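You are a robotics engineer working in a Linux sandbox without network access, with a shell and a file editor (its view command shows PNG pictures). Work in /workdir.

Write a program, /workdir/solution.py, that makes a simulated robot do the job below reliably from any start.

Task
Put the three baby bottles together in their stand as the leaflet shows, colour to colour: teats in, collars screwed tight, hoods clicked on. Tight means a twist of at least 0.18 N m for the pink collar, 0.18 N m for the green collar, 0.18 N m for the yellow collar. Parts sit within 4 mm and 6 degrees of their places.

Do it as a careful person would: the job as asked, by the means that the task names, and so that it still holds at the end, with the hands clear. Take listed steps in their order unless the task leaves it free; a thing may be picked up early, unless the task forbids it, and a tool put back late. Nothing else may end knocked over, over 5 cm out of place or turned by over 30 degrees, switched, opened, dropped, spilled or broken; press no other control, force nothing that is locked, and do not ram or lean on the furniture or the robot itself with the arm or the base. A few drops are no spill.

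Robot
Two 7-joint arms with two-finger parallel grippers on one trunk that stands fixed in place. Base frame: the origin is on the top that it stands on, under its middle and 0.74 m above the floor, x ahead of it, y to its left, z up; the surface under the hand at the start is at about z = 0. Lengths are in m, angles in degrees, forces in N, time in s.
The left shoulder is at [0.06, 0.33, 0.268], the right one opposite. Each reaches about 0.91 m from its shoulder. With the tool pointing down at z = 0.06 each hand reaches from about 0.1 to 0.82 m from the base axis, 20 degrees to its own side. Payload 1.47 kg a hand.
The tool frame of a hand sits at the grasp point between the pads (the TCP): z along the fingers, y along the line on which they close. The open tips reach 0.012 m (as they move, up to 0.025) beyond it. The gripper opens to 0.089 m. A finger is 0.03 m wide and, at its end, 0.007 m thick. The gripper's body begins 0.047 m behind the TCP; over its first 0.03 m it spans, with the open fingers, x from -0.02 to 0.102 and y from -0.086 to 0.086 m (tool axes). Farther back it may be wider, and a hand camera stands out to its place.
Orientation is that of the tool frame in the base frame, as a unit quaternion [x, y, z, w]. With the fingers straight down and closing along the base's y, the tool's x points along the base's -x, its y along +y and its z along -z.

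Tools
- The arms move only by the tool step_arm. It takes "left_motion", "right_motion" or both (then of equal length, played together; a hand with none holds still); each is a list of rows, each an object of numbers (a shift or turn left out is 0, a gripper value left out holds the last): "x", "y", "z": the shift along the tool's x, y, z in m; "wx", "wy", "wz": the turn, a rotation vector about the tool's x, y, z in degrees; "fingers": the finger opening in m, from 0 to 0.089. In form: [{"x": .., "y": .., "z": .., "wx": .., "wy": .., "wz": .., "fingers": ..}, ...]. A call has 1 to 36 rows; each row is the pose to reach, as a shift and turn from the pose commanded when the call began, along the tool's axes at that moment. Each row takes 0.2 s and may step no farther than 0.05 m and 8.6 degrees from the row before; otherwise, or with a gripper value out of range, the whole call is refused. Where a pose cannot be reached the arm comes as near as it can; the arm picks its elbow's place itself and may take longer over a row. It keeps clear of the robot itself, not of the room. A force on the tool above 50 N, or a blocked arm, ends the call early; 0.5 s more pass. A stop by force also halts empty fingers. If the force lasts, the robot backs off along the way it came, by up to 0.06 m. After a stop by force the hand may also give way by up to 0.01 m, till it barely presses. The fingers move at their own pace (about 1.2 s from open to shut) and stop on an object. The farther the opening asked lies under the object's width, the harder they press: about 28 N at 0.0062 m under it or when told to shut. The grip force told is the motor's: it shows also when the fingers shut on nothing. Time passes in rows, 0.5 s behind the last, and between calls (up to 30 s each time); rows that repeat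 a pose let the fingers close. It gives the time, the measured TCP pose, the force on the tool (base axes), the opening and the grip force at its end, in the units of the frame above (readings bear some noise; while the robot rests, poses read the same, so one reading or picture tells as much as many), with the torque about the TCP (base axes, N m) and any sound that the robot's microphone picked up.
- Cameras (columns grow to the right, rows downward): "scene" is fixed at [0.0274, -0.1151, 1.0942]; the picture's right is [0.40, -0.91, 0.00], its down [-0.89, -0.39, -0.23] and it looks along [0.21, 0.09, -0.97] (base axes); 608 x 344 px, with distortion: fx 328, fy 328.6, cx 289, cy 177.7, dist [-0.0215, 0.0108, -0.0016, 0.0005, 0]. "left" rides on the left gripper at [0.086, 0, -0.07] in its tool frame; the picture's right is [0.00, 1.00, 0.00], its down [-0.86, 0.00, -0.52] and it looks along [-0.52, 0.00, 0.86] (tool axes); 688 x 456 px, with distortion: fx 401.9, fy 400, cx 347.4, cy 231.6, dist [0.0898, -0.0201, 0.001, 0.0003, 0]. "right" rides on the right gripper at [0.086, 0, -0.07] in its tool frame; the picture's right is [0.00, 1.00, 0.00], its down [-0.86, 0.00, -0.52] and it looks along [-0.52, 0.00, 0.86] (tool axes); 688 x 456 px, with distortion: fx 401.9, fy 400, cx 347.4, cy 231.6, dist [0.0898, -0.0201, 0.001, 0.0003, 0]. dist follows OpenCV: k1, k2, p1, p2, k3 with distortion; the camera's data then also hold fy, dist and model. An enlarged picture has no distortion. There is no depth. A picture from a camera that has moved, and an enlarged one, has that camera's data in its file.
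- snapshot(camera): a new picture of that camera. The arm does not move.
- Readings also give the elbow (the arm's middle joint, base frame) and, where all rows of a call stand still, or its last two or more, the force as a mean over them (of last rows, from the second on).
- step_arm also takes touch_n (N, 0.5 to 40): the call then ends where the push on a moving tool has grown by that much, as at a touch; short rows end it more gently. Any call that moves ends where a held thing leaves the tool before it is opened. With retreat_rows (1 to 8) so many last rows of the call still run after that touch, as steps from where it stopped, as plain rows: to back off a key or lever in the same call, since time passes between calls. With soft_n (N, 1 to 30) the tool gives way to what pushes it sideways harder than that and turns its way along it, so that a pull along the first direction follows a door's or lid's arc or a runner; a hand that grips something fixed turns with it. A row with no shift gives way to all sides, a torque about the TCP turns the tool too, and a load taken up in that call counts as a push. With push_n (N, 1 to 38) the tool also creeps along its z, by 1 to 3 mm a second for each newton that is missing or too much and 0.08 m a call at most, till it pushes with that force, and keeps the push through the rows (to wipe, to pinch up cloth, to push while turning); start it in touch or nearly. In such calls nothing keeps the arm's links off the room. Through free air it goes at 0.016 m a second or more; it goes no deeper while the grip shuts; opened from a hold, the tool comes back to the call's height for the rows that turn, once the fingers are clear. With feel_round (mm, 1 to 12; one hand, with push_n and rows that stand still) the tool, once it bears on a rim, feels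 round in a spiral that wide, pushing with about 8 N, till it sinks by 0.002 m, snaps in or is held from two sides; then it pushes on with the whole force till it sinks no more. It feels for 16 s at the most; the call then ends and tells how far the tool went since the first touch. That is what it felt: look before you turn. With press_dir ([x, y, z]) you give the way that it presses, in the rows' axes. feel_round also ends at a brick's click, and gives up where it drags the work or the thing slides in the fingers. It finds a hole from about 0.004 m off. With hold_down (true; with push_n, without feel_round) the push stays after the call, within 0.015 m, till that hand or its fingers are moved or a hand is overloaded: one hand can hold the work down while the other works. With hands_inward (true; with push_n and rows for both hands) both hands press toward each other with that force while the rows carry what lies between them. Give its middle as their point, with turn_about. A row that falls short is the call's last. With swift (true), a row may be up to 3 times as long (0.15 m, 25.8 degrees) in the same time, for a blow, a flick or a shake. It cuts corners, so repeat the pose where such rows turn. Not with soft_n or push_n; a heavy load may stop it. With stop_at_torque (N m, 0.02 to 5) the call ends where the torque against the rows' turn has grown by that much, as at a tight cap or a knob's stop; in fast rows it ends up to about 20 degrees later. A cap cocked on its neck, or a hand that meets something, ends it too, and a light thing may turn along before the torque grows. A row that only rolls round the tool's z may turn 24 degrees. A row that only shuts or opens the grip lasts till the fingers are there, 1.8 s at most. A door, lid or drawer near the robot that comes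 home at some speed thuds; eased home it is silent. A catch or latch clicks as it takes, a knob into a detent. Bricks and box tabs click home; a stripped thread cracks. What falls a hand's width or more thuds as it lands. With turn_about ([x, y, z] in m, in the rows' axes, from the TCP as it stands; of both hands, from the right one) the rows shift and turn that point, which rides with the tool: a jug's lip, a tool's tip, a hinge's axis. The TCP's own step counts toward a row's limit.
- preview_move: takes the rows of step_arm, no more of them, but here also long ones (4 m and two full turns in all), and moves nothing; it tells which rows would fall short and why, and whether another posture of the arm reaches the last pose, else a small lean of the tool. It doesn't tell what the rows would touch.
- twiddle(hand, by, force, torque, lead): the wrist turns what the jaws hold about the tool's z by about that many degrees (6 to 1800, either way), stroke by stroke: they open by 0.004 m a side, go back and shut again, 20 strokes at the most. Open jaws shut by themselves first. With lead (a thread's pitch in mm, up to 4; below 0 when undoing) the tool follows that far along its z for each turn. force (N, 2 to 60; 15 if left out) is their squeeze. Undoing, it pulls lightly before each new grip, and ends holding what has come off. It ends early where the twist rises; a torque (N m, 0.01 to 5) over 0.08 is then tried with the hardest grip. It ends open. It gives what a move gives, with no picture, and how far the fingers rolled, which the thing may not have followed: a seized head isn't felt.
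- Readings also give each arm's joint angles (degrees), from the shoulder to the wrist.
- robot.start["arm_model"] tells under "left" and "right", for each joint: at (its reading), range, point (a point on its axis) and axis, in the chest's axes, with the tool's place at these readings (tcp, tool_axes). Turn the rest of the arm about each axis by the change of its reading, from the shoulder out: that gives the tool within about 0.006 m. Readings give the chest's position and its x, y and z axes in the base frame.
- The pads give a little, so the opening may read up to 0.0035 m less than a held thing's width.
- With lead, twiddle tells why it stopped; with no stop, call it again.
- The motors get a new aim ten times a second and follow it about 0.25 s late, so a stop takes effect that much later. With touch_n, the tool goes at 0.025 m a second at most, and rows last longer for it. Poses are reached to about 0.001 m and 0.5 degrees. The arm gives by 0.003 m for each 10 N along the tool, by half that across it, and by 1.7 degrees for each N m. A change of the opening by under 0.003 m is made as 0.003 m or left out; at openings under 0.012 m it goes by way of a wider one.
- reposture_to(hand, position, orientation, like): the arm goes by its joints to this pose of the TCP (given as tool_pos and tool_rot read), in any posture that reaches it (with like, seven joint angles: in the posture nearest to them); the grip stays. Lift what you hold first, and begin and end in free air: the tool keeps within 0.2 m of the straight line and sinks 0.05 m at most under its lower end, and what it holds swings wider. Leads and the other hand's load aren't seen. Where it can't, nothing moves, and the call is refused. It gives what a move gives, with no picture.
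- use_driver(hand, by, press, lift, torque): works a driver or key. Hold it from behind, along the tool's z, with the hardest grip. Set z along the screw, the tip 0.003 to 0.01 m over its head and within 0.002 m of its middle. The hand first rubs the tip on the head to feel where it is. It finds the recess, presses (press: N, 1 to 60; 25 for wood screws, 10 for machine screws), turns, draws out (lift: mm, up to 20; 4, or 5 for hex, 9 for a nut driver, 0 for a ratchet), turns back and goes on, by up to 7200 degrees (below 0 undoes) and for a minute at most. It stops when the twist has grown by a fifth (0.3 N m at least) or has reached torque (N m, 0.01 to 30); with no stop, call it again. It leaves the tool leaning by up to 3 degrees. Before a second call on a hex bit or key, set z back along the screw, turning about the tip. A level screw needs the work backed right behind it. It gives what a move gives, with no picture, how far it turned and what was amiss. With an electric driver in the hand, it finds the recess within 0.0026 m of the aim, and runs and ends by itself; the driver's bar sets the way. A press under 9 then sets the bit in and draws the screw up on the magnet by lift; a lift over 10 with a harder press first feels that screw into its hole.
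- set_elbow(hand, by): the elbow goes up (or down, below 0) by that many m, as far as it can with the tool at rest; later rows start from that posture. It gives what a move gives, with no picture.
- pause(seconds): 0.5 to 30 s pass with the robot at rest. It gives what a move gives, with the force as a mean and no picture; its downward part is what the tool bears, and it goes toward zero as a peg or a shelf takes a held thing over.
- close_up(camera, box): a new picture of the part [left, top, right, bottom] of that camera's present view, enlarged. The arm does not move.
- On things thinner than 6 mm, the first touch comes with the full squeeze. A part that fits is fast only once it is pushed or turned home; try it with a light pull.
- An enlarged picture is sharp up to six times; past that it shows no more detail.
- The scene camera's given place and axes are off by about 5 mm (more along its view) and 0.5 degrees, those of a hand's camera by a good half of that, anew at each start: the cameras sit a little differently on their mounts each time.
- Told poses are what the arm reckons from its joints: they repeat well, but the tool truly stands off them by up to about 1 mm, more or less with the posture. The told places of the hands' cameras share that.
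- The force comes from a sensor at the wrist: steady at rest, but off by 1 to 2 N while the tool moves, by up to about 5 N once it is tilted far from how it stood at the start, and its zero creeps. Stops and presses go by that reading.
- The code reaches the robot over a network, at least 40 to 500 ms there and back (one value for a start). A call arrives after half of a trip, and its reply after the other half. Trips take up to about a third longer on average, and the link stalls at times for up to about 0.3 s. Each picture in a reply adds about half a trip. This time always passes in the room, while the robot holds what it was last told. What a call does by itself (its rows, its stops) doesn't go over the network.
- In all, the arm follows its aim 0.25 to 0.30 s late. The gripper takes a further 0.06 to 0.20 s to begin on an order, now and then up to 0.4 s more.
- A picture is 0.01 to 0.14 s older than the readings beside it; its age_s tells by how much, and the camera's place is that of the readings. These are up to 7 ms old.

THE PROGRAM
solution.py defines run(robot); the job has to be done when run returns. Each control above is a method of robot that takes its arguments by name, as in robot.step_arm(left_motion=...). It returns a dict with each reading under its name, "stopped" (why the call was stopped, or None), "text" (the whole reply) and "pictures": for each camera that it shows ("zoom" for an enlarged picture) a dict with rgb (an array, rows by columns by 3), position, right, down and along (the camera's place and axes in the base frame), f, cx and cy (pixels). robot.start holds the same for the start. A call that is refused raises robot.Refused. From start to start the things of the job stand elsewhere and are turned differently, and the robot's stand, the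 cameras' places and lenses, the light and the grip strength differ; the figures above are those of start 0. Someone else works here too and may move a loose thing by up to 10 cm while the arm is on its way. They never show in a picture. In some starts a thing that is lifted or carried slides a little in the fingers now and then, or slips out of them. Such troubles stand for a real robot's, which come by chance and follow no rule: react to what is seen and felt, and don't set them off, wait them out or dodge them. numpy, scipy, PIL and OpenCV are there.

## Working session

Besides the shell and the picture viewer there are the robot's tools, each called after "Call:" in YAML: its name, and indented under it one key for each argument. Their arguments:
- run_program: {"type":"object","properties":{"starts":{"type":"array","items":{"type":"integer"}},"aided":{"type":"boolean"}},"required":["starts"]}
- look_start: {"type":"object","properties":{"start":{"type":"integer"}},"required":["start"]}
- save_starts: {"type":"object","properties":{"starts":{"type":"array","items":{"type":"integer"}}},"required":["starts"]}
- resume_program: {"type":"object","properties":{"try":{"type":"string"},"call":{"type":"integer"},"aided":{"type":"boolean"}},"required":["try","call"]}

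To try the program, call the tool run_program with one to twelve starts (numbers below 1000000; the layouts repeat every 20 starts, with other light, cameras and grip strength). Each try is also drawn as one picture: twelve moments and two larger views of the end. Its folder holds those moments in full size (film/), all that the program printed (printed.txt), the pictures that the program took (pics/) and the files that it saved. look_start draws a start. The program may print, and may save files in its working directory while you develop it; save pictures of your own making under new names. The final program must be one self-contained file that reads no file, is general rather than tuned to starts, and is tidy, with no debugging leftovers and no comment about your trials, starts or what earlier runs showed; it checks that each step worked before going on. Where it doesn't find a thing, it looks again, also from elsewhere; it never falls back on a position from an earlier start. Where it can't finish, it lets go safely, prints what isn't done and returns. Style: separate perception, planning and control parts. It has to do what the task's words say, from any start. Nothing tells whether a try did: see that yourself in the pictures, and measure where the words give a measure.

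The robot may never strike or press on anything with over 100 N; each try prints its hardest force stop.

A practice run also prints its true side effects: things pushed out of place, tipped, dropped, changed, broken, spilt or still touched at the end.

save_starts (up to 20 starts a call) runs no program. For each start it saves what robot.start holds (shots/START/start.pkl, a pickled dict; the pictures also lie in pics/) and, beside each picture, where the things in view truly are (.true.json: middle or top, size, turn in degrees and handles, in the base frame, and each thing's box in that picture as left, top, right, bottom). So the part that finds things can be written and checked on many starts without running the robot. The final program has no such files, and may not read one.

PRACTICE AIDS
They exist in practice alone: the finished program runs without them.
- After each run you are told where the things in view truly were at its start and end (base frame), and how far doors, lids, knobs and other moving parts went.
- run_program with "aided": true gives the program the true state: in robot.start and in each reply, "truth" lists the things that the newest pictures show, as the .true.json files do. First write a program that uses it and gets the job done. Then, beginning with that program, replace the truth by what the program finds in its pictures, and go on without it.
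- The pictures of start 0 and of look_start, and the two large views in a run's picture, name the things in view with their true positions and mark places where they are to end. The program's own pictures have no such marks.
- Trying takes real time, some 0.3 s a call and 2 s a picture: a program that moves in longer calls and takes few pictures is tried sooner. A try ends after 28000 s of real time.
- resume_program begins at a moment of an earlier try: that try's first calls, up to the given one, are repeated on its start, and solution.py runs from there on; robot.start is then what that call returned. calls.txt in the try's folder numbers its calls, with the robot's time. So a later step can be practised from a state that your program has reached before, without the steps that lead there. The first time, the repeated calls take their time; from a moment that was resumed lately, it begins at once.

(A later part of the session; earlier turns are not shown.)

```bash
cd /workdir; sed -n 420,930p solution.py
```

```text
              Solid.rod((0, -0.01, -0.170), (0, 0.02, -0.170), 0.038),
              Solid.rod((0, 0, -0.170), (0, 0, -0.255), 0.043)]
    for s in (1, -1):
        solids += [Solid.box((-0.015, 0.015), (s * pad, s * (pad + 0.007)), (tip - 0.012, tip)),
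                   Solid.box((-0.015, 0.015), (s * pad, s * (pad + 0.013)), (tip - 0.070, tip - 0.012)),
                   Solid.box((-0.012, 0.012), (s * 0.05, s * (0.054 + 0.38 * opening)), (-0.090, -0.047))]
    return solids


@functools.lru_cache(maxsize=None)
def hand_balls(opening):
    return np.concatenate([solid.balls() for solid in hand_solids(opening)])


@functools.lru_cache(maxsize=None)
def link_solids(arm):
    """Pairs of (link, solid on the straight arm) from the shoulder to the wrist."""
    y = np.array([0.0, 1.0, 0.0])
    return [(0, Solid.rod(arm.shoulder - 0.05 * y, arm.shoulder + 0.05 * y, 0.055)),
            (2, Solid.rod(arm.shoulder + 0.05 * UP, arm.points[2], 0.070)),
            (3, Solid.rod(arm.elbow - 0.055 * y, arm.elbow + 0.055 * y, 0.055)),
            (3, Solid.rod(at_height(arm.wrist, arm.elbow[2] + 0.05), arm.wrist - 0.08 * UP, 0.062)),
            (4, Solid.rod(arm.wrist - 0.045 * y, arm.wrist + 0.045 * y, 0.048)),
            (5, Solid.rod(arm.wrist, at_height(arm.points[6], arm.wrist[2]), 0.046))]


# ----------------------------------------------------------------------------
# Perception: pictures and the outlines of parts in them
# ----------------------------------------------------------------------------

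DIRECTIONS = 12
OPPONENT = np.array([[0.3, 0.5, 0.2], [1.2, -1.2, 0.0], [0.5, 0.5, -1.0]], np.float32)
CIRCLE = np.array([heading(a) for a in np.arange(0.0, 360.0, 5.0)])


class View:
    """A picture of a hand camera, freed of distortion. `mount` corrects the camera's told place."""

    def __init__(self, picture, tool, opening, mount):
        self.tool, self.mount = tool, mount
        self.told = frame_at(picture["position"], np.array([picture[k] for k in ("right", "down", "along")]).T)
        self.focal = np.array([picture["f"], picture.get("fy", picture["f"])])
        self.centre = np.array([picture["cx"], picture["cy"]])
        lens = np.array([[self.focal[0], 0, self.centre[0]], [0, self.focal[1], self.centre[1]], [0, 0, 1]])
        rgb = np.asarray(picture["rgb"], np.uint8)
        maps = cv2.initUndistortRectifyMap(lens, np.array(picture.get("dist", np.zeros(5)), float), None, lens,
                                           rgb.shape[1::-1], cv2.CV_32FC1)
        self.rgb = cv2.remap(rgb, *maps, cv2.INTER_CUBIC, borderMode=cv2.BORDER_REPLICATE)
        self.clear = cv2.remap(np.ones(rgb.shape[:2], np.uint8), *maps, cv2.INTER_NEAREST)
        self.clear[:3] = self.clear[-3:] = self.clear[:, :3] = self.clear[:, -3:] = 0
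        for corners in finger_corners(opening):
            self.cover(corners @ tool[:3, :3].T + tool[:3, 3], 8)

    @property
    def frame(self):
        return self.told @ frame_at(self.mount[:3], rotation(self.mount[3:]))

    def project(self, points):
        frame = self.frame
        local = (points - frame[:3, 3]) @ frame[:3, :3]
        return local[..., :2] / np.maximum(local[..., 2:], 0.01) * self.focal + self.centre

    def pixel_size(self, point):
        return max((point - self.told[:3, 3]) @ self.told[:3, 2], 0.05) / self.focal[0]

    def cover(self, points, margin):
        """Marks what lies behind a convex body as out of sight."""
        hull = cv2.convexHull(np.clip(self.project(points), -5000, 5000).astype(np.int32))
        cv2.fillConvexPoly(self.clear, hull, 0)
        cv2.polylines(self.clear, [hull], True, 0, 2 * margin)

    def hide(self, part):
        self.cover(circles(part, np.concatenate(part.shape.pieces)), 3)

    def cells(self, pixels):
        height, width = self.clear.shape
        return (np.clip(pixels[..., 1] + 0.5, 0, height - 1).astype(int),
                np.clip(pixels[..., 0] + 0.5, 0, width - 1).astype(int))

    def sees(self, pixels):
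        return self.clear[self.cells(pixels)] > 0

    def shows(self, part):
        return self.sees(self.project(circles(part, part.shape.pieces[0]))).mean() > 0.15

    def channels(self):
        """Brightness and two colour differences, in parts of the brightness around."""
        channels = self.rgb.astype(np.float32) @ OPPONENT.T
        around = cv2.blur(cv2.blur(channels[..., 0], (41, 41)), (41, 41)) + 40.0
        channels[..., 0] = cv2.GaussianBlur(channels[..., 0], (0, 0), 0.8)
        channels[..., 1:] = cv2.GaussianBlur(channels[..., 1:], (0, 0), 1.2)
        return channels / around[..., None]

    def edges(self):
        """For each direction and pixel, how clearly an edge across that direction lies there or next to it."""
        gx, gy = (cv2.Sobel(self.channels, cv2.CV_32F, *order, scale=1 / 8) for order in ((1, 0), (0, 1)))
        xx, yy, xy = (gx * gx).sum(2), (gy * gy).sum(2), (gx * gy).sum(2)
        maps = []
        for angle in np.arange(DIRECTIONS) * 2 * math.pi / DIRECTIONS:
            aligned = np.maximum((xx - yy) * math.cos(angle) + 2 * xy * math.sin(angle), 0) / (xx + yy + 1e-9)
            power = (xx + yy) * aligned ** 2
            maps.append(cv2.dilate(255 * aligned ** 2 * power / (power + 0.025 ** 2), None).astype(np.uint8))
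        return np.array(maps)


def finger_corners(opening):
    """Corners of convex bodies, in the tool frame, that hide as much from the camera as the fingers do."""
    tip, pad = tip_reach(opening), opening / 2
    bodies = (((-0.015, 0.015), (pad, pad + 0.007), (tip - 0.07, tip)),
              ((-0.015, 0.015), (pad, pad + 0.013), (tip - 0.07, tip - 0.020)),
              ((-0.013, 0.013), (pad, pad + 0.05), (tip - 0.07, tip - 0.042)))
    return [np.array(list(itertools.product(*body))) * (1, s, 1) for body in bodies for s in (1, -1)]


def circles(part, profile):
    """Points on the circles (radius, height) about a part's axis."""
    radii, heights = np.array(profile).T[:, :, None, None]
    return (part.foot + heights * part.axis + radii * (CIRCLE @ axes_along(part.axis).T)).reshape(-1, 3)


def outline(view, part, spacing):
    """Points on the edges that a part shows, so many pixels apart, and their normals in the picture."""
    shape, pieces = part.shape, len(part.shape.pieces)
    facing = [[ring] for rings, outward in ((shape.rings, part.axis), (shape.foot_rings, -part.axis)) for ring in rings
              if unit(view.told[:3, 3] - part.foot - ring[1] * part.axis) @ outward > 0.3]
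    loops, borders = [], []
    for profile in (*shape.pieces, *facing):
        points = circles(part, profile)
        pixels = view.project(points)
        hull = cv2.convexHull(pixels.astype(np.float32), returnPoints=False)[:, 0]
        hull = np.r_[hull, hull[0]]
        sides = np.diff(pixels[hull], axis=0)
        normals = unit(sides[:, ::-1] * (1, -1))
        run = np.r_[0.0, np.cumsum(np.linalg.norm(sides, axis=1))]
        at = np.interp(np.arange(0.0, min(run[-1], 3000.0), spacing), run, np.arange(len(run)))
        k = np.minimum(at.astype(int), len(sides) - 1)
        loops.append((points[hull[k]] + (at - k)[:, None] * (points[hull[k + 1]] - points[hull[k]]), normals[k]))
        borders.append((normals, (normals * pixels[hull[:-1]]).sum(1)))
    for k, (points, normals) in enumerate(loops[:pieces]):
        pixels, free = view.project(points), np.ones(len(points), bool)
        for others, offsets in borders[:k] + borders[k + 1:pieces]:
            free &= (pixels @ others.T - offsets).max(1) > 0.0
        loops[k] = points[free], normals[free]
    return tuple(np.concatenate(column) for column in zip(*loops))


def match(view, part, shifts):
    """For each shift of the part: how much of its outline shows as edges, and what share is in sight."""
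    points, normals = outline(view, part, max(4.0, part.shape.radius / view.pixel_size(part.middle) / 5.0))
    direction = np.round(np.arctan2(normals[:, 1], normals[:, 0]) / math.pi * DIRECTIONS).astype(int) % DIRECTIONS
    rows, columns = view.cells(view.project(shifts[:, None] + points))
    seen = view.clear[rows, columns]
    count = seen.sum(1)
    return (view.edges[direction, rows, columns] * seen).sum(1) / 255.0 / np.maximum(count, 1), count / len(points)


def nearest_edges(view, part, reach):
    """Points of the outline, their normals, how many pixels farther out an edge lies, and its weight."""
    points, normals = outline(view, part, 3.0)
    pixels = view.project(points)
    seen = view.sees(pixels - reach * normals) & view.sees(pixels + reach * normals)
    points, normals, pixels = points[seen], normals[seen], pixels[seen]
    if not len(points):
        return points, normals, np.zeros(0), np.zeros(0)
    steps = np.arange(-reach - 1.0, reach + 1.1, 0.5)
    probes = (pixels[:, None] + steps[:, None] * normals[:, None]).astype(np.float32)
    profiles = cv2.remap(view.channels, probes, None, cv2.INTER_CUBIC)
    strength = np.linalg.norm(profiles[:, 2:] - profiles[:, :-2], axis=2)
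    before, here, after = strength[:, :-2], strength[:, 1:-1], strength[:, 2:]
    peaks = np.where((here >= before) & (here > after), here, 0.0)
    rows, k = np.arange(len(points)), (peaks * np.exp(-(steps[2:-2] / reach) ** 2)).argmax(1)
    bend = np.minimum(before - 2 * here + after, -1e-6)[rows, k]
    offsets = steps[2:-2][k] + 0.25 * np.clip((before - after)[rows, k] / bend, -1, 1)
    return points, normals, offsets, peaks[rows, k] ** 2 / (peaks[rows, k] ** 2 + 0.02 ** 2)


ON_TABLE = np.array([0.01, 0.01, 1e-6, 1e-6, 1e-6, 0.2])
ANY_WAY = np.array([0.01, 0.01, 0.004, 0.12, 0.12, 0.12])
MOUNT_PLAY = np.array([0.002, 0.002, 0.005, 0.005, 0.005, 0.005])


def fit(views, parts, play=ON_TABLE, axes=np.eye(3), mount=None, reaches=(5.0, 4.0, 3.0, 3.0, 2.0)):
    """Moves the parts, and the camera's mount if given, till the outlines lie on the pictures' edges.

    `play` tells how far a part may shift along and turn about `axes`.
    """
    prior = np.concatenate([play] * len(parts) + [MOUNT_PLAY]) ** -2.0
    moved = np.zeros(len(prior))
    if mount is not None:
        moved[-6:] = mount
    for reach in reaches:
        normal, pull = np.diag(prior), -prior * moved
        for view, (k, part) in itertools.product(views, enumerate(parts)):
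            if not view.shows(part):
                continue
            points, normals, offsets, weights = nearest_edges(view, part, reach)
            frame = view.frame
            local = (points - frame[:3, 3]) @ frame[:3, :3]
            slope = normals * view.focal / local[:, 2:]
            slope = np.c_[slope, -(slope * local[:, :2]).sum(1) / local[:, 2]]
            shift = slope @ frame[:3, :3].T
            rows = np.c_[shift @ axes, np.cross(points - part.middle, shift) @ axes,
                         np.c_[slope, np.cross(local, slope)] * -float(view.mount is mount)]
            weights = 0.25 * weights / (1.0 + (offsets / (0.3 * reach)) ** 2)
            index = np.r_[6 * k:6 * k + 6, -6:0]
            normal[np.ix_(index, index)] += rows.T @ (weights[:, None] * rows)
            pull[index] += rows.T @ (weights * offsets)
        step = np.linalg.solve(normal, pull)
        moved += step
        for part, twist in zip(parts, step.reshape(-1, 2, 3) @ axes.T):
            middle, part.axis = part.middle + twist[0], rotation(twist[1]) @ part.axis
            part.foot = middle - part.axis * part.shape.height / 2
        if mount is not None:
            mount += step[-6:]


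# ----------------------------------------------------------------------------
# Perception: searching the table
# ----------------------------------------------------------------------------

TILE = 16
NEUTRAL_TINT = np.array([0.03, 0.18])
TINTS = {"pink": (0.87, -0.5), "green": (-0.95, -0.3), "yellow": (0.1, 1.0), "beige": (0.0, 0.0)}


def table_grid(x_range, y_range, cell):
    x, y = np.meshgrid(np.arange(*x_range, cell), np.arange(*y_range, cell), indexing="ij")
    return np.stack([x, y, np.zeros_like(x)], 2)


def match_grid(view, part, grid):
    """`match` for the part shifted to each point of a grid, as a score and the weight that it deserves."""
    score, seen = np.zeros((2, *grid.shape[:2]), np.float32)
    for i, j in itertools.product(range(0, grid.shape[0], TILE), range(0, grid.shape[1], TILE)):
        tile = np.s_[i:i + TILE, j:j + TILE]
        if view.sees(view.project(grid[tile][::5, ::5] + part.middle)).any():
            middle = grid[tile].mean((0, 1))
            found = match(view, part.moved(frame_at(middle)), grid[tile].reshape(-1, 3) - middle)
            score[tile], seen[tile] = np.reshape(found, (2, *grid[tile].shape[:2]))
    return score, np.clip((seen - 0.35) / 0.5, 0.0, 1.0)


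def pooled_match(views, part, grid, slack):
    """The mean score over the views; each view may be off by `slack` cells."""
    total, weight = np.zeros((2, *grid.shape[:2]), np.float32)
    for view in views:
        score, seen = match_grid(view, part, grid)
        total += seen * cv2.dilate(score * (seen > 0), np.ones((2 * slack + 1, 2 * slack + 1), np.uint8))
        weight += seen
    return cv2.GaussianBlur(total / (weight + 0.3), (0, 0), 0.5 + slack / 2)


def peaks(scores, least, count):
    """The cells of the highest separate peaks."""
    highest = (scores >= cv2.dilate(scores, np.ones((11, 11), np.uint8))) & (scores > least)
    return sorted(map(tuple, np.argwhere(highest)), key=lambda cell: -scores[cell])[:count]


def leaflet_points(across, up):
    """Points on the leaflet's sloping face, in its own frame."""
    return np.outer(across, (0, 1, 0)) + np.outer(up, unit(LEAFLET[[1, 0, 2]] * (1, 0, 1)))


def find_leaflet(views):
    """The frame at which the leaflet's border runs between the most unlike colours."""
    half, along = LEAFLET[0] / 2, np.linspace(0.02, 0.25, 12)
    across = np.r_[np.linspace(-0.95, 0.95, 24) * half, np.full(12, half), np.full(12, -half)]
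    border = leaflet_points(across, np.r_[np.zeros(24), along, along])
    outward = leaflet_points(np.repeat((0, 1, -1), (24, 12, 12)), np.repeat((-1, 0), 24))
    place, yaw = np.array([0.58, 0.0, 0.0]), 0.0
    for spread, swing, step in (((0.2, 0.45), 30.0, 0.012), ((0.03, 0.03), 6.0, 0.004)):
        shifts = place + table_grid((-spread[0], spread[0]), (-spread[1], spread[1]), step).reshape(-1, 3)
        best = -1.0
        for turn in yaw + np.arange(-swing, swing + 0.1, 250.0 * step):
            probes = np.array([border - step * outward, border + step * outward]) @ turns(UP, math.radians(turn)).T
            total, count = np.zeros((2, len(shifts), len(border)))
            for view in views:
                inner, outer = (view.cells(view.project(shifts[:, None] + points)) for points in probes)
                seen = view.clear[inner] * view.clear[outer]
                change = view.channels[inner] - view.channels[outer]
                total += seen * np.clip(change[..., 0], -0.1, 0.25)
                count += seen
            scores = (total / (count + 0.3)).mean(1)
            if scores.max() > best:
                best, place, found = scores.max(), shifts[scores.argmax()], turn
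        yaw = found
    return frame_at(place, turns(UP, math.radians(yaw)))


def nearby(spread):
    return table_grid((-spread, spread + 1e-6), (-spread, spread + 1e-6), 0.001).reshape(-1, 3)


def agreement(views, part, slack=0.0):
    """How much of the part's outline shows as edges, over all views that have it in sight."""
    total = weight = 0.0
    for view in views:
        scores, seen = match(view, part, nearby(slack))
        share = np.clip((seen.min() - 0.25) / 0.5, 0.0, 1.0)
        total, weight = total + share * scores.max(), weight + share
    return total / max(weight, 0.3)


def leaning(views, part):
    """How well the part shows, and where, if it need not rest flat on the table."""
    part = copy.deepcopy(part)
    fit(views, [part], ANY_WAY, reaches=(7.0, 6.0, 5.0, 4.0, 3.0, 3.0, 2.0))
    return agreement(views, part, 0.002), part


def follow(view, part, shifts, play=ON_TABLE, axes=np.eye(3)):
    """The part as it shows after one of these small shifts, and how well it shows."""
    scores, seen = match(view, part, shifts)
    found = part.moved(frame_at(shifts[np.argmax(scores * (seen > 0.1) - 5.0 * np.linalg.norm(shifts, axis=1))]))
    fit([view], [found], play, axes, reaches=(6.0, 5.0, 4.0, 3.0, 3.0, 2.0))
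    scores, seen = match(view, found, np.zeros((1, 3)))
    return found, scores[0] * (seen[0] > 0.1)


def tint(views, part):
    """The part's colour as red against green, and both against blue."""
    inside = circles(part, [(0.85 * r, h) for r, h in part.shape.pieces[0]])
    pixels = np.concatenate([view.rgb[view.cells(at[view.sees(at)])] for view in views for at in [view.project(inside)]])
    unclipped = pixels.max(1) < 250
    if unclipped.sum() > 30:
        pixels = pixels[unclipped]
    red, green, blue = np.log(pixels.T + 10.0)
    return np.median([red - green, (red + green) / 2 - blue], axis=1) if len(pixels) else NEUTRAL_TINT


def name_colours(views, parts, colours):
    """Gives parts of one kind the colours that suit them best, each colour once."""
    tints = np.array([tint(views, part) for part in parts]).reshape(-1, 2) - NEUTRAL_TINT
    for k, c in zip(*linear_sum_assignment(tints @ np.array([TINTS[c] for c in colours]).T, maximize=True)):
        parts[k].colour = colours[c]


def has_its_colour(views, part):
    seen = tint(views, part) - NEUTRAL_TINT
    return part.kind == "teat" or part.colour == max(COLOURS, key=lambda colour: seen @ TINTS[colour])

# ----------------------------------------------------------------------------
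# Perception: what the hand cameras tell about the table
# ----------------------------------------------------------------------------

CELL = 0.0025
PLAUSIBLE = 0.45
LIKELY = 0.55
CONVINCING = 0.6
CERTAIN = 0.75
IN_HAND = np.array([0.001, 0.0004, 0.002, 0.003, 0.04, 0.003])


class Eyes:
    """Keeps the world up to date from the pictures of the hand cameras."""

    def __init__(self, world, bases):
        self.world, self.bases = world, bases
        self.mounts = {side: np.zeros(6) for side in SIDES}
        self.gripped = None    # how the held part showed when it was last looked at

    def view(self, arm):
        return View(arm.picture(), arm.pose, arm.opening, self.mounts[arm.side])

    def calibrate(self, views):
        """Finds how the cameras sit on the hands, from views of the same things with the hands turned."""
        for mount in self.mounts.values():
            own = [view for view in views if view.mount is mount]
            parts = [part for part in self.world.parts() if sum(view.shows(part) for view in own) >= 2]
            fit(own, parts, mount=mount, reaches=(12.0, 10.0, 8.0, 6.0, 5.0, 4.0, 3.0, 3.0, 2.0))
        fit(views, self.world.parts(), reaches=(8.0, 5.0, 3.0, 2.0))

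    def find_stand(self, views):
        grid = table_grid(*TABLE, CELL)
        scores = pooled_match(views, Part("cup", "", np.zeros(3)), grid, 2)
        offsets = np.array([[k * CUP_SPACING * heading(a) for k in (-1, 0, 1)] for a in range(180)])
        rows = np.concatenate([grid[cell] + offsets for cell in peaks(scores, 0.0, 12)])
        cells = np.clip(np.round((rows - grid[0, 0])[..., :2] / CELL), 0, np.array(scores.shape) - 1).astype(int)
        cups = [Part("cup", "", foot) for foot in rows[scores[cells[..., 0], cells[..., 1]].sum(1).argmax()]]
        fit(views, cups)
        if np.mean([agreement(views, cup, 0.002) for cup in cups]) > CONVINCING:
            name_colours(views, cups, COLOURS)
            self.world.cups = {cup.colour: cup for cup in cups}
            for cup in cups:
                for part in self.world.stacks[cup.colour]:
                    part.foot = at_height(cup.foot, part.foot[2])

    def sees_stand(self, views):
        return any(agreement(views, cup, 0.002) > CONVINCING for cup in self.world.cups.values())

    def is_free(self, part, others):
        """Whether the part could stand there."""
        x, y, _ = part.moved(np.linalg.inv(self.world.leaflet)).middle
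        return not (x > 0.0 and abs(y) < LEAFLET[0] / 2
                    or any(flat_distance(part.middle, base) < 0.07 for base in self.bases)
                    or any(overlap(part, other) for other in others))

    def sightings(self, views, templates, grid, slack, others):
        """Free places where something like one of the templates shows, as (score, part)."""
        scores = np.array([pooled_match(views, template, grid, slack) for template in templates])
        found = []
        for cell in peaks(scores.max(0), CONVINCING - 0.25, 24):
            part = templates[scores[(..., *cell)].argmax()].moved(frame_at(grid[cell]))
            if self.is_free(part, others):
                fit(views, [part], reaches=(7.0, 5.0, 4.0, 3.0, 3.0, 2.0))
                found.append((agreement(views, part, 0.002), part))
        return [(score, part) for score, part in found if score > PLAUSIBLE]

    def candidates(self, views, kind, dropped):
        """Sightings of that kind of part; one that may have been dropped can also lie, lean or sit on a stack."""
        shape, others = SHAPES[kind], self.world.parts()
        found = self.sightings(views, [resting(kind)], table_grid(*TABLE, CELL), 2, others)
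        if not dropped:
            return found
        for tilt, _ in shape.falls:
            count = 1 if tilt == 180 else round(math.pi * max(shape.height, 0.036) / 0.005)
            templates = [resting(kind, tilt, yaw) for yaw in np.arange(count) * 360.0 / count]
            found += self.sightings(views, templates, table_grid(*TABLE, 0.0035), 1, others)
        found += [(score - 0.04, part) for score, part in (leaning(views, part) for _, part in found)]
        # Sightings far out count less, as the table's edges look like the sides of a lying part.
        found = [(score - max(0.0, abs(part.middle[1]) - 0.6), part) for score, part in found]
        return found + self.on_stacks(views, kind)

    def on_stacks(self, views, kind):
        """Sightings on the stacks that await that kind; a teat counts less, as a bottle's mouth looks like one."""
        seen = [leaning(views, Part(kind, "", self.world.seat(kind, colour)))
                for colour in self.world.cups if len(self.world.stacks[colour]) == ORDER.index(kind)]
        return [(score - 0.19 * (kind == "teat"), part) for score, part in seen]

    def find_parts(self, views, dropped):
        """Looks all over the table for the parts whose place is not known; each spot gets one part at most."""
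        world = self.world
        wanted = [kind for kind in ORDER for _ in world.unseen(kind)]
        seen = [hit for kind in dict.fromkeys(wanted) for hit in self.candidates(views, kind, dropped)]
        spots = []
        for score, part in sorted(seen, key=lambda hit: -hit[0]):
            spot = next((spot for spot in spots if overlap(part, next(iter(spot.values()))[1])), None)
            if spot is not None:
                spot.setdefault(part.kind, (score, part))
            elif score > CONVINCING:
                spots.append({part.kind: (score, part)})
        scores = np.array([[spot.get(kind, (0.0,))[0] for spot in spots] for kind in wanted], ndmin=2)
        found = [spots[s][wanted[w]][1] for w, s in zip(*linear_sum_assignment(scores, maximize=True))
                 if scores[w, s] > CONVINCING]
        for kind in dict.fromkeys(wanted):
            name_colours(views, [part for part in found if part.kind == kind], world.unseen(kind))
        world.loose += found

    def review(self, views):
        """Forgets the parts that are no longer where they were."""
        self.world.loose = [part for part in self.world.loose if agreement(views, part, 0.002) > CONVINCING]
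        self.review_stacks(views)

    def review_stacks(self, views):
        """Forgets the parts that no longer sit on their stacks."""
        for stack in self.world.stacks.values():
            while stack and agreement(views, stack[-1], 0.003) < LIKELY:
                stack.pop()

    def locate(self, view, part):
        """Looks for a loose part, first where it was, then around; tells whether it was found."""
        found, score = follow(view, part, nearby(0.010))
        if score < CERTAIN:
            others = [other for other in self.world.parts() if other is not part]
            hits = self.sightings([view], [part], table_grid((-0.12, 0.12), (-0.12, 0.12), 0.0015), 1, others)
            hits = [hit for hit in hits if hit[0] > max(CERTAIN, score + 0.2) and has_its_colour([view], hit[1])]
            score, found = max(hits, key=lambda hit: hit[0], default=(score, found))
        if score > PLAUSIBLE:
            part.foot, part.axis = found.foot, found.axis
        return score > PLAUSIBLE

    @staticmethod
    def in_hand(view, held):
        """The held part as it shows, in the tool frame."""
        slides = np.outer(np.arange(-0.003, max(0.010, held.shape.height / 3), 0.0005), -UP)
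        found, _ = follow(view, held.moved(view.tool), slides, IN_HAND, view.tool[:3, :3])
        return found.moved(np.linalg.inv(view.tool))

    def note_grip(self, view, held):
        self.gripped = self.in_hand(view, held)

    def locate_held(self, view, held):
        """Moves the held part in the tool frame by as much as it has slid since it was gripped."""
        before, now = self.gripped, self.in_hand(view, self.gripped)
        pixels = [view.project(circles(part.moved(view.tool), part.shape.pieces[0])) for part in (before, now)]
        if np.abs(pixels[1] - pixels[0])[view.sees(pixels[0]), 1].mean() > 1.8:
            held.foot = held.foot + now.foot - before.foot
            held.axis = unit(held.axis + (now.axis - before.axis) * (1, 0, 1))
            self.gripped = now
        held.foot[1] = now.foot[1]
        view.hide(held.moved(view.tool))

    def locate_top(self, view, colour, spread=0.008):
        """Looks for the uppermost thing of that colour's place; tells how far off it was, or None."""
        stack = self.world.stacks[colour] or [self.world.cups[colour]]
        found, score = follow(view, stack[-1], nearby(spread))
        if score < PLAUSIBLE:
            return None
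        shift = found.foot - stack[-1].foot
        for part in stack:
            part.foot = part.foot + shift
        return float(np.linalg.norm(shift))

# ----------------------------------------------------------------------------
# Planning
# ----------------------------------------------------------------------------

HOVER = 0.09
CRUISE = 0.135
```

```bash
cd /workdir; cat src/50_planning.py
```

```text
# ----------------------------------------------------------------------------
# Planning
# ----------------------------------------------------------------------------

HOVER = 0.09
CRUISE = 0.135
TIGHT_MARGIN = 0.003
EASY_MARGIN = 0.015
ROOMY_MARGIN = 0.035
SELF_MARGIN = 0.012
ARM_MARGIN = 0.02
HOLDER_OPENING = 0.068
RAKE = 0.05
AROUND = range(0, 360, 10)


def carry(balls, frames):
    """The balls as moved by each of the frames."""
    points = np.einsum("nab,pb->npa", frames[:, :3, :3], balls[:, :3]) + frames[:, None, :3, 3]
    return np.concatenate([points, np.broadcast_to(balls[:, 3:], (*points.shape[:2], 1))], 2)


def points_on(part):
    return np.concatenate([solid.balls()[:, :3] for solid in Solid.around(part)])


def clearance(balls, solids):
    """For each set of balls, the least gap to the solids; gaps over 6 cm are not told apart."""
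    gaps = np.minimum((balls[..., 2] - balls[..., 3]).min(1) + EASY_MARGIN, 0.06)
    reach = balls[..., 3].max() + 0.06
    low, high = balls[..., :3].min((0, 1)) - reach, balls[..., :3].max((0, 1)) + reach
    for solid in solids:
        extent = np.abs(solid.frame[:3, :3]) @ solid.half + solid.skin
        if np.all(solid.frame[:3, 3] + extent > low) and np.all(solid.frame[:3, 3] - extent < high):
            gaps = np.minimum(gaps, (solid.distance(balls[..., :3]) - balls[..., 3]).min(1))
    return gaps


@dataclass
class Visit:
    """A tool pose that an arm reaches by coming straight down from the posture `above`."""
    side: str
    pose: np.ndarray
    above: np.ndarray
    joints: np.ndarray
    cost: float
    then: "Visit" = None    # for a grasp, where the part is to be set down


class Planner:
    """Chooses arms, tool poses, postures and routes that keep clear of all that is known."""

    def __init__(self, start, world):
        self.world = world
        chest = np.array(start["chest position"])
        self.arms = {side: Kinematics(start["arm_model"][side], chest) for side in SIDES}
        self.link_balls = {side: [(link, solid.balls()) for link, solid in link_solids(arm) if link >= 3]
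                           for side, arm in self.arms.items()}
        self.shunned = []    # visits that went wrong
        self.homes = {side: self.upright_posture(side, 30.0, 0.30, 0.38) for side in SIDES}

    @functools.lru_cache(maxsize=None)
    def upright_posture(self, side, outward, radius, height, tilt=0.0):
        """A plain posture, given by the hand's place around the arm's own base."""
        azimuth = outward if side == "left" else -outward
        position = at_height(self.arms[side].shoulder + radius * heading(azimuth), height)
        return self.postures(side, frame_at(position, tool_axes(azimuth + 180.0, tilt)))[0][0]

    def turns_over_stand(self, side, height):
        """Three postures that look down at the stand, the hand turned differently in each."""
        way = self.world.stand()[:3, 3] - at_height(self.arms[side].shoulder, 0.0)
        outward = bearing(way) * (1 if side == "left" else -1)
        joints = self.upright_posture(side, outward, float(np.clip(np.linalg.norm(way), 0.27, 0.55)), height)
        return [np.r_[joints[:6], roll] for roll in (-115.0, 0.0, 115.0)]

    def postures(self, side, pose):
        """The postures for a tool pose and how strained each is, the easiest first."""
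        arm = self.arms[side]
        found = arm.solve(pose[:3, 3], pose[:3, :3], 2.0)
        found = found[plain(found)]
        near_limit = np.maximum(14.0 - np.minimum(found - arm.low, arm.high - found), 0.0) / 10.0
        strain = (np.abs(found[:, 2]) / 90 + np.abs(found[:, 4]) / 180 + (found[:, 6] / 250) ** 2
                  + (found[:, 0] / 130) ** 4 + (near_limit ** 2).sum(1))
        order = np.argsort(strain)
        return found[order], strain[order]

    def arm_solids(self, side, joints, opening):
        frames = self.arms[side].links(joints)[0]
        return ([solid.moved(frames[link], ARM_MARGIN) for link, solid in link_solids(self.arms[side])]
                + [solid.moved(frames[7]) for solid in hand_solids(opening)])

    def obstacles(self, side, other_joints=None, other_opening=0.089, without=()):
        """All that this arm must keep clear of; the other arm is at home unless told."""
        other = opposite(side)
        solids = self.arm_solids(other, self.homes[other] if other_joints is None else other_joints, other_opening)
        solids += [Solid.rod((0, 0, 0), (0, 0, 0.07), 0.055), Solid.box((-0.1, 0.07), (-0.03, 0.03), (0.0, 0.13)),
                   Solid.rod((0, 0, 0.1), (-0.1, 0, 1.0), 0.045)]
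        for arm, margin in ((self.arms[side], SELF_MARGIN), (self.arms[other], 0.06)):
            solids += [Solid.rod(at_height(arm.shoulder, 0.0), arm.shoulder, 0.052 + margin),
                       Solid(frame_at(at_height(arm.shoulder, 0.0)), (0.064, 0.064, 0.014), cylinder=True)]
        parts = self.world.parts()
        for part in parts:
            if part not in without:
                solids += Solid.around(part)
        if self.world.cups:
            solids.append(Solid(self.world.stand(), PLATE * (0.5, 0.5, 1.0)))
        if self.world.leaflet is not None:
            width, depth, height = LEAFLET
            slope = frame_at((0, 0, 0), turns((0, 1, 0), math.atan2(depth, height)))
            board = Solid.box((-0.005, 0.1), (-width / 2 - 0.01, width / 2 + 0.01), (0, math.hypot(depth, height)))
            solids.append(board.moved(self.world.leaflet @ slope))
        for s in (1, -1):
            wall = max([0.48] + [s * part.foot[1] for part in parts]) + 0.17
            solids.append(Solid.box((-1, 2), (s * wall, s * 2.0), (0, 2)))
        return solids

    @staticmethod
    def tool_balls(opening, held):
        balls = hand_balls(round(opening, 3))
        return np.concatenate([balls] + [solid.balls() for solid in Solid.around(held)]) if held else balls

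    def gaps(self, side, joints, opening, held, solids):
        frames = self.arms[side].links(joints)
        hand = self.tool_balls(opening, held)
        links = np.concatenate([carry(balls, frames[:, link]) for link, balls in self.link_balls[side]], 1)
        gaps = np.minimum(clearance(carry(hand, frames[:, 7]), solids), clearance(links, solids))
        for link, solid in link_solids(self.arms[side])[:2]:
            near = carry(hand, np.linalg.inv(frames[:, link]) @ frames[:, 7])
            gaps = np.minimum(gaps, (solid.distance(near[..., :3]) - near[..., 3]).min(1) - SELF_MARGIN)
        return gaps

    @staticmethod
    def crowding(gap):
        return (np.maximum(0.025 - gap, 0.0) / 0.015) ** 2

    def visit(self, side, poses, costs, opening, solids, rise=HOVER):
        """The best of these tool poses that the arm reaches from above, or None."""
        arm, poses = self.arms[side], np.array(poses)
        heights = np.linspace(0.0, rise, 4)
        balls = self.tool_balls(opening, None)
        gaps = np.min([clearance(carry(balls, frame_at(h * UP) @ poses), solids) for h in heights[:3]], 0)
        costs = np.array(costs) + self.crowding(gaps)
        for failed in self.shunned:
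            if failed.side == side and flat_distance(failed.pose[:3, 3], poses[0, :3, 3]) < 0.03:
                costs += 2.0 + 3.0 * (np.abs(poses[:, :3, :3] - failed.pose[:3, :3]).max((1, 2)) < 0.5)
        best = None
        for k in np.argsort(costs):
            if gaps[k] < TIGHT_MARGIN or (best and costs[k] >= best.cost):
                continue
            found, strain = self.postures(side, poses[k])
            for joints, effort in list(zip(found, strain))[:16:3]:
                if best and costs[k] + effort >= best.cost:
                    break
                path = [joints]
                for h in heights[1:]:
                    if path[-1] is not None:
                        path.append(arm.follow(path[-1], poses[k][:3, 3] + h * UP, poses[k][:3, :3]))
                if path[-1] is None:
                    continue
                gap = self.gaps(side, np.array(path), opening, None, solids).min()
                cost = costs[k] + effort + self.crowding(gap) - self.crowding(gaps[k])
                if gap >= TIGHT_MARGIN and (not best or cost < best.cost):
                    best = Visit(side, poses[k], path[-1], joints, cost)
        return best

    def grasp(self, side, part, tilt):
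        """How to take an upright part, the fingers leaning by `tilt`."""
        shape = part.shape
        pad = np.array([0.009 * np.sign(tilt), 0.0, tip_reach(shape.width)])
        touched = part.foot + (shape.grip + 0.006 * abs(math.sin(math.radians(tilt)))) * UP
        poses = [frame_at(touched - axes @ pad, axes) for axes in (tool_axes(y, tilt) for y in AROUND)]
        return self.visit(side, poses, np.zeros(len(poses)), jaws_for(part), self.obstacles(side, without=[part]))

    def placing(self, side, held, foot, without=()):
        """How to stand the held part (given in the tool frame) with its foot there."""
        poses = [upright_pose(held, foot, yaw) for yaw in AROUND]
        return self.visit(side, poses, np.zeros(len(poses)), jaws_for(held), self.obstacles(side, without=without))

    def transfer(self, part, foot, without=()):
        """The best grasp from which the same arm can stand the part with its foot there, or None."""
        best, least = None, math.inf
        for tilt, side in itertools.product((0, -12, 12, -24, 24, -36, 36, -48), SIDES):
            cost = abs(tilt) / 8.0
            grasp = self.grasp(side, part, tilt) if cost < least else None
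            if grasp and cost + grasp.cost < least:
                grasp.then = self.placing(side, part.moved(np.linalg.inv(grasp.pose)), foot, [part, *without])
                if grasp.then and cost + grasp.cost + grasp.then.cost < least:
                    best, least = grasp, cost + grasp.cost + grasp.then.cost
        return best

    def clearing(self, part):
        """A grasp with which to stand an upright part on a roomier spot, or None."""
        return first(self.transfer(part, spot) for spot in self.free_spots(part)[:6])

    def setting_down(self, side, held, spot, tilt, yaws=AROUND, without=()):
        """How to put the held part on that spot of the table with the tool tilted so, or None."""
        poses = [table_pose(held, spot, tool_axes(yaw, tilt)) for yaw in yaws]
        return self.visit(side, poses, np.zeros(len(poses)), jaws_for(held), self.obstacles(side, without=without))

    def unloading(self, side, held, pose):
        """How to be rid of the held part on a roomy spot nearby, upright if the hand can do that."""
        spots = self.free_spots(held.moved(pose))
        return first(self.setting_down(side, held, spot, tilt) for tilt in (upright_tilt(held), 0.0) for spot in spots)

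    def fallen_grasp(self, side, part, tilt, yaws):
        """How to take a part that has fallen over, with the pads on both sides of its axis."""
        shape, poses, costs = part.shape, [], []
        pad = np.array([0.003 * np.sign(tilt), 0.0, tip_reach(shape.width) - 0.010])
        for (rank, waist), yaw in itertools.product(enumerate(shape.waists), yaws):
            axes = tool_axes(yaw, tilt)
            poses.append(off_table(frame_at(part.foot + waist * part.axis - axes @ pad, axes), shape.width))
            costs.append(1.5 * rank)
        return self.visit(side, poses, costs, jaws_for(part), self.obstacles(side, without=[part]))

    def turning_up(self, part):
        """The best grasp on a fallen part from which the hand can set it down nearer to upright, or None."""
        lies, lean = min(part.shape.falls, key=lambda fall: abs(fall[0] - part.tilt))
        spots = self.free_spots(part)[:6]
        best, least = None, math.inf
        for tilt, side in itertools.product((30, 40, 20, 10, -60, -50), SIDES):
            yaws = AROUND if lies == 180 else [bearing(part.axis) + 180.0 * (tilt > 0)]
            after = tilt - np.sign(tilt) * (part.tilt - lean)
            grasp = self.fallen_grasp(side, part, tilt, yaws) if -85 < after < 45 else None
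            if grasp and grasp.cost < least:
                held = part.moved(np.linalg.inv(grasp.pose))
                grasp.then = first(self.setting_down(side, held, spot, after, without=[part]) for spot in spots)
                drop = held.moved(grasp.then.pose).lowest if grasp.then else math.inf
                if drop < part.shape.drop and grasp.cost + grasp.then.cost + drop / 0.003 < least:
                    best, least = grasp, grasp.cost + grasp.then.cost + drop / 0.003
        return best

    def laying_ready(self, part):
        """A grasp with which to lay a fallen part where it can be turned up, or None."""
        yaws = AROUND if part.tilt > 160.0 else bearing(part.axis) + np.array([0.0, 180.0])
        grasps = [(self.fallen_grasp(side, part, tilt, yaws), tilt)
                  for tilt, side in itertools.product((0, -20, 20, -40, 40, -60), SIDES)]
        grasps = sorted((pair for pair in grasps if pair[0]), key=lambda pair: pair[0].cost + abs(pair[1]) / 40.0)
        for spot, (grasp, tilt), yaw in itertools.product(self.free_spots(part)[:6], grasps[:2], range(0, 360, 45)):
            held = part.moved(np.linalg.inv(grasp.pose))
            grasp.then = self.setting_down(grasp.side, held, spot, tilt, [yaw], [part])
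            if grasp.then:
                laid = held.moved(grasp.then.pose)
                with self.world.supposing(gone=[part], added=[laid]):
                    later = self.turning_up(laid)
                if later and later.cost + grasp.then.cost < 6.0:
                    return grasp
        return None

    def righting(self, part):
        return self.turning_up(part) or self.laying_ready(part)

    def raking(self, part):
        """How to set the shut fingers on a hemmed-in part, and the drag that brings it into the open."""
        solids = {side: self.obstacles(side, without=[part]) for side in SIDES}
        drags = np.array([RAKE * heading(yaw) for yaw in AROUND])
        swept = np.linspace(0.25, 1.0, 4)[:, None, None, None] * drags[:, None] + points_on(part)
        drag = drags[np.min([solid.distance(swept).min(2) for solid in solids["left"]], 0).sum(0).argmax()]
        top = at_height(part.middle, 2 * part.middle[2] - part.lowest)
        poses, costs = [], []
        for tilt, yaw in itertools.product((0, -20, 20, -40, 40, -55), AROUND):
            axes = tool_axes(yaw, tilt)
            poses.append(frame_at(top - axes @ (0.015 * np.sign(tilt), 0.0, tip_reach(0.0)), axes))
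            costs.append(abs(tilt) / 40.0)
        visits = [self.visit(side, poses, costs, 0.0, around + [solid.moved(frame_at(-drag)) for solid in around])
                  for side, around in solids.items()]
        return cheapest(visits), drag

    def pressing(self, colour):
        """How to bring the tips of the shut fingers onto the top of that stack, or None."""
        stack = self.world.stacks[colour]
        top = stack[-1].foot + (stack[-1].shape.height + tip_reach(0.0)) * UP
        poses = [frame_at(top, tool_axes(yaw)) for yaw in AROUND]
        visits = [self.visit(side, poses, np.zeros(len(poses)), HOLDER_OPENING, self.obstacles(side, without=stack))
                  for side in SIDES]
        return cheapest(visits)

    def screwing(self, colour):
        """One hand around the bottle and one on its collar: both visits and the stroke, or None."""
        stack = self.world.stacks[colour]
        axis = at_height(stack[0].foot, 0.0)
        options = []
        for side in SIDES:
            solids = self.obstacles(side, without=stack)
            for slope, sector in itertools.product((10, 16, 22), range(0, 360, 30)):
                turned = [tool_axes(yaw, slope - 90.0) for yaw in range(sector, sector + 30, 10)]
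                poses = [frame_at(axis + 0.077 * UP - 0.011 * axes[:, 2], axes) for axes in turned]
                holder = self.visit(side, poses, [slope / 20.0] * len(poses), HOLDER_OPENING, solids, rise=0.11)
                if holder:
                    options.append(holder)
        best, least = None, math.inf
        for holder in sorted(options, key=lambda option: option.cost):
            if holder.cost >= least:
                break
            turner, stroke = self.turning(holder, stack)
            if turner and holder.cost + turner.cost + 60.0 / stroke < least:
                best, least = (holder, turner, stroke), holder.cost + turner.cost + 60.0 / stroke
        return best

    def turning(self, holder, stack):
        """Where the free hand begins its strokes on the collar and how many degrees they span."""
        side, collar = opposite(holder.side), stack[-1]
        opening = collar.shape.width + 0.010
        solids = self.obstacles(side, holder.joints, SHAPES["bottle"].width, without=stack)
        position = at_height(collar.foot, SCREWED_DOWN + collar.shape.grip + tip_reach(collar.shape.width))
        best = (None, 0)
        for lead in (50, 40, 30, 20, 10):
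            yaw = yaw_of(holder.pose[:3, :3]) + lead
            visit = self.visit(side, [frame_at(position, tool_axes(yaw))], [0.0], opening, solids)
            joints, stroke = visit and visit.joints, 0
            while visit and stroke < lead + 50:
                joints = self.arms[side].follow(joints, position, tool_axes(yaw - stroke - 10))
                if (joints is None or self.arms[side].room(joints) < 3.0
                        or self.gaps(side, joints, opening, None, solids)[0] < TIGHT_MARGIN):
                    break
                stroke += 10
            if stroke >= max(20, best[1] + 1):
                best = (visit, stroke)
        return best

    def in_the_way(self, thing, plan):
        """A loose part near the thing that can be cleared away and keeps `plan` from succeeding, or None."""
        def distance(part):
            return flat_distance(part.middle, thing.middle)

        near = sorted((part for part in self.world.loose
                       if part is not thing and part.upright and distance(part) < 0.25), key=distance)
        for gone in [[part] for part in near] + [near[:k] for k in range(2, len(near) + 1)]:
            with self.world.supposing(gone):
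                helps = plan()
            part = first(part for part in gone if self.clearing(part)) if helps else None
            if part:
                return part
        return None

    def free_spots(self, part):
        """Roomy places on the table, among the other things but away from the stand, the nearest first."""
        feet = np.array([other.foot for other in self.world.parts()] + [part.foot])
        low, high = np.minimum(feet.min(0), (0.25, -0.3, 0)), np.maximum(feet.max(0), (0.45, 0.3, 0))
        spots = np.array([(x, y, 0.0) for x in np.arange(max(low[0], 0.15), high[0], 0.025)
                          for y in np.arange(low[1], high[1], 0.025)])
        solids = self.obstacles("left", without=[part])
        room = np.min([solid.distance(spots + 0.02 * UP) for solid in solids], 0)
        from_cups = np.min([np.linalg.norm(spots - cup.foot, axis=1) for cup in self.world.cups.values()], 0)
        cost = (np.linalg.norm(spots - at_height(part.middle, 0.0), axis=1)
                + 5.0 * np.maximum(0.09 - room, 0.0) + 3.0 * np.maximum(0.22 - from_cups, 0.0))
        return [spots[k] for k in np.argsort(cost) if room[k] > 0.05][:40:3]

    def raised(self, side, joints, rise):
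        position, axes = self.arms[side].pose(joints)
        for h in np.linspace(0.0, rise, 4)[1:]:
            if joints is not None:
                joints = self.arms[side].follow(joints, position + h * UP, axes)
        return joints

    def swivel(self, side, joints, goal):
        """Postures that lead toward the goal in small steps while the tool stays where it is."""
        arm, steps = self.arms[side], []
        position, axes = arm.pose(joints)
        while np.abs(goal - joints).max() > 10.0 and len(steps) < 12:
            nearer = arm.follow(joints + (goal - joints) * min(1.0, 15.0 / np.abs(goal - joints).max()), position, axes)
            if nearer is None or np.linalg.norm(goal - nearer) > np.linalg.norm(goal - joints) - 3.0:
                break
            joints = nearer
            steps.append(joints)
        return steps

    def route(self, side, start, goal, opening, held, solids):
        """Postures to pass through, each joined to the next by plain joint motion, or None."""
        def gaps(joints):
            return self.gaps(side, joints, opening, held, solids)

        arm, chance = self.arms[side], np.random.default_rng(0)
        lifted = [self.raised(side, joints, rise) for joints in (start, goal) for rise in (0.05, 0.11, 0.18)]
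        nodes = np.array([start, goal] + [joints for joints in lifted if joints is not None]
                         + [self.upright_posture(side, outward, radius, 0.42)
                            for outward in (-45, 0, 45) for radius in (0.28, 0.42)])
        roomy = np.r_[np.minimum(gaps(nodes[:2]) - 0.002, ROOMY_MARGIN), np.full(200, ROOMY_MARGIN)]
        tolls = {}

        def toll(a, b):
            steps = np.linspace(nodes[a], nodes[b], 2 + int(np.abs(nodes[a] - nodes[b]).max() / 3.0))
            gap, wanted = gaps(steps).min(), min(roomy[a], roomy[b])
            if gap < min(wanted, TIGHT_MARGIN):
                return math.inf
            tool = arm.links(steps)[:, 7]
            lowest = carry(self.tool_balls(opening, held), tool)[1:, :, 2].min(1)
            skimmed = np.linalg.norm(np.diff(tool[:, :2, 3], axis=0), axis=1) @ np.maximum(CRUISE - lowest, 0.0)
            return 8000.0 * max(wanted - gap, 0.0) + 20000.0 * skimmed

        for spread in (15.0, 25.0, 40.0, 60.0):
            path = shortest_path(nodes, toll, tolls)
            if path:
                return list(nodes[path[1:]])
            picks = chance.integers(len(nodes), size=(2, 200))
            extra = (nodes[picks[0]] + chance.random((200, 1)) * (nodes[picks[1]] - nodes[picks[0]])
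                     + chance.normal(0.0, spread, (200, 7)))
            extra = extra[(arm.room(extra) > 5.0) & plain(extra)]
            nodes = np.r_[nodes, extra[gaps(extra) > EASY_MARGIN][:25]]
        return None


def plain(joints):
    """Whether neither the upper arm nor the forearm is twisted far round."""
    return (np.abs(joints[:, 2]) < 55.0) & (np.abs(joints[:, 4]) < 115.0)


def shortest_path(nodes, toll, tolls):
    """From the first posture to the second; a leg's toll is worked out only when the leg is tried."""
    costs = np.abs(nodes[:, None] - nodes).max(2) + 15.0
    while True:
        total = costs.copy()
        for (a, b), extra in tolls.items():
            total[a, b] = total[b, a] = costs[a, b] + extra
        before, path = dijkstra(total, indices=0, return_predecessors=True)[1], [1]
        while path[0] > 0:
            path.insert(0, int(before[path[0]]))
        if path[0] < 0:
            return None
        untried = [leg for leg in map(tuple, np.sort([path[:-1], path[1:]], 0).T) if leg not in tolls]
        if not untried:
            return path
        tolls.update((leg, toll(*leg)) for leg in untried)


def first(options):
    return next(filter(None, options), None)


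def cheapest(visits):
    return min(filter(None, visits), key=lambda visit: visit.cost, default=None)


def opposite(side):
    return "right" if side == "left" else "left"


def jaws_for(part):
    """The opening with which the fingers come to a part and leave it."""
    return round(2 * part.shape.radius + 0.014, 3)


def off_table(pose, opening):
    """The pose, raised as far as it takes to keep the hand off the table."""
    balls = hand_balls(round(opening, 3))
    heights = balls[:, :3] @ pose[2, :3] + pose[2, 3] - balls[:, 3]
    return frame_at(max(0.0, (np.where(balls[:, 2] > -0.04, 0.002, 0.008) - heights).max()) * UP) @ pose


def table_pose(held, spot, axes):
    """The pose with these axes that brings the held part down on that spot, or as near as the hand gets."""
    part = held.moved(frame_at(np.zeros(3), axes))
    return off_table(frame_at(at_height(spot - part.middle, -part.lowest), axes), held.shape.width)


def upright_tilt(held):
    return math.degrees(math.atan2(-held.axis[0], -held.axis[2]))


def upright_pose(held, foot, yaw):
    """The tool pose that stands the held part upright with its foot there."""
    axes = tool_axes(yaw, upright_tilt(held))
    axes = rotation(np.cross(axes @ held.axis, UP)) @ axes
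    return frame_at(foot - axes @ held.foot, axes)
```

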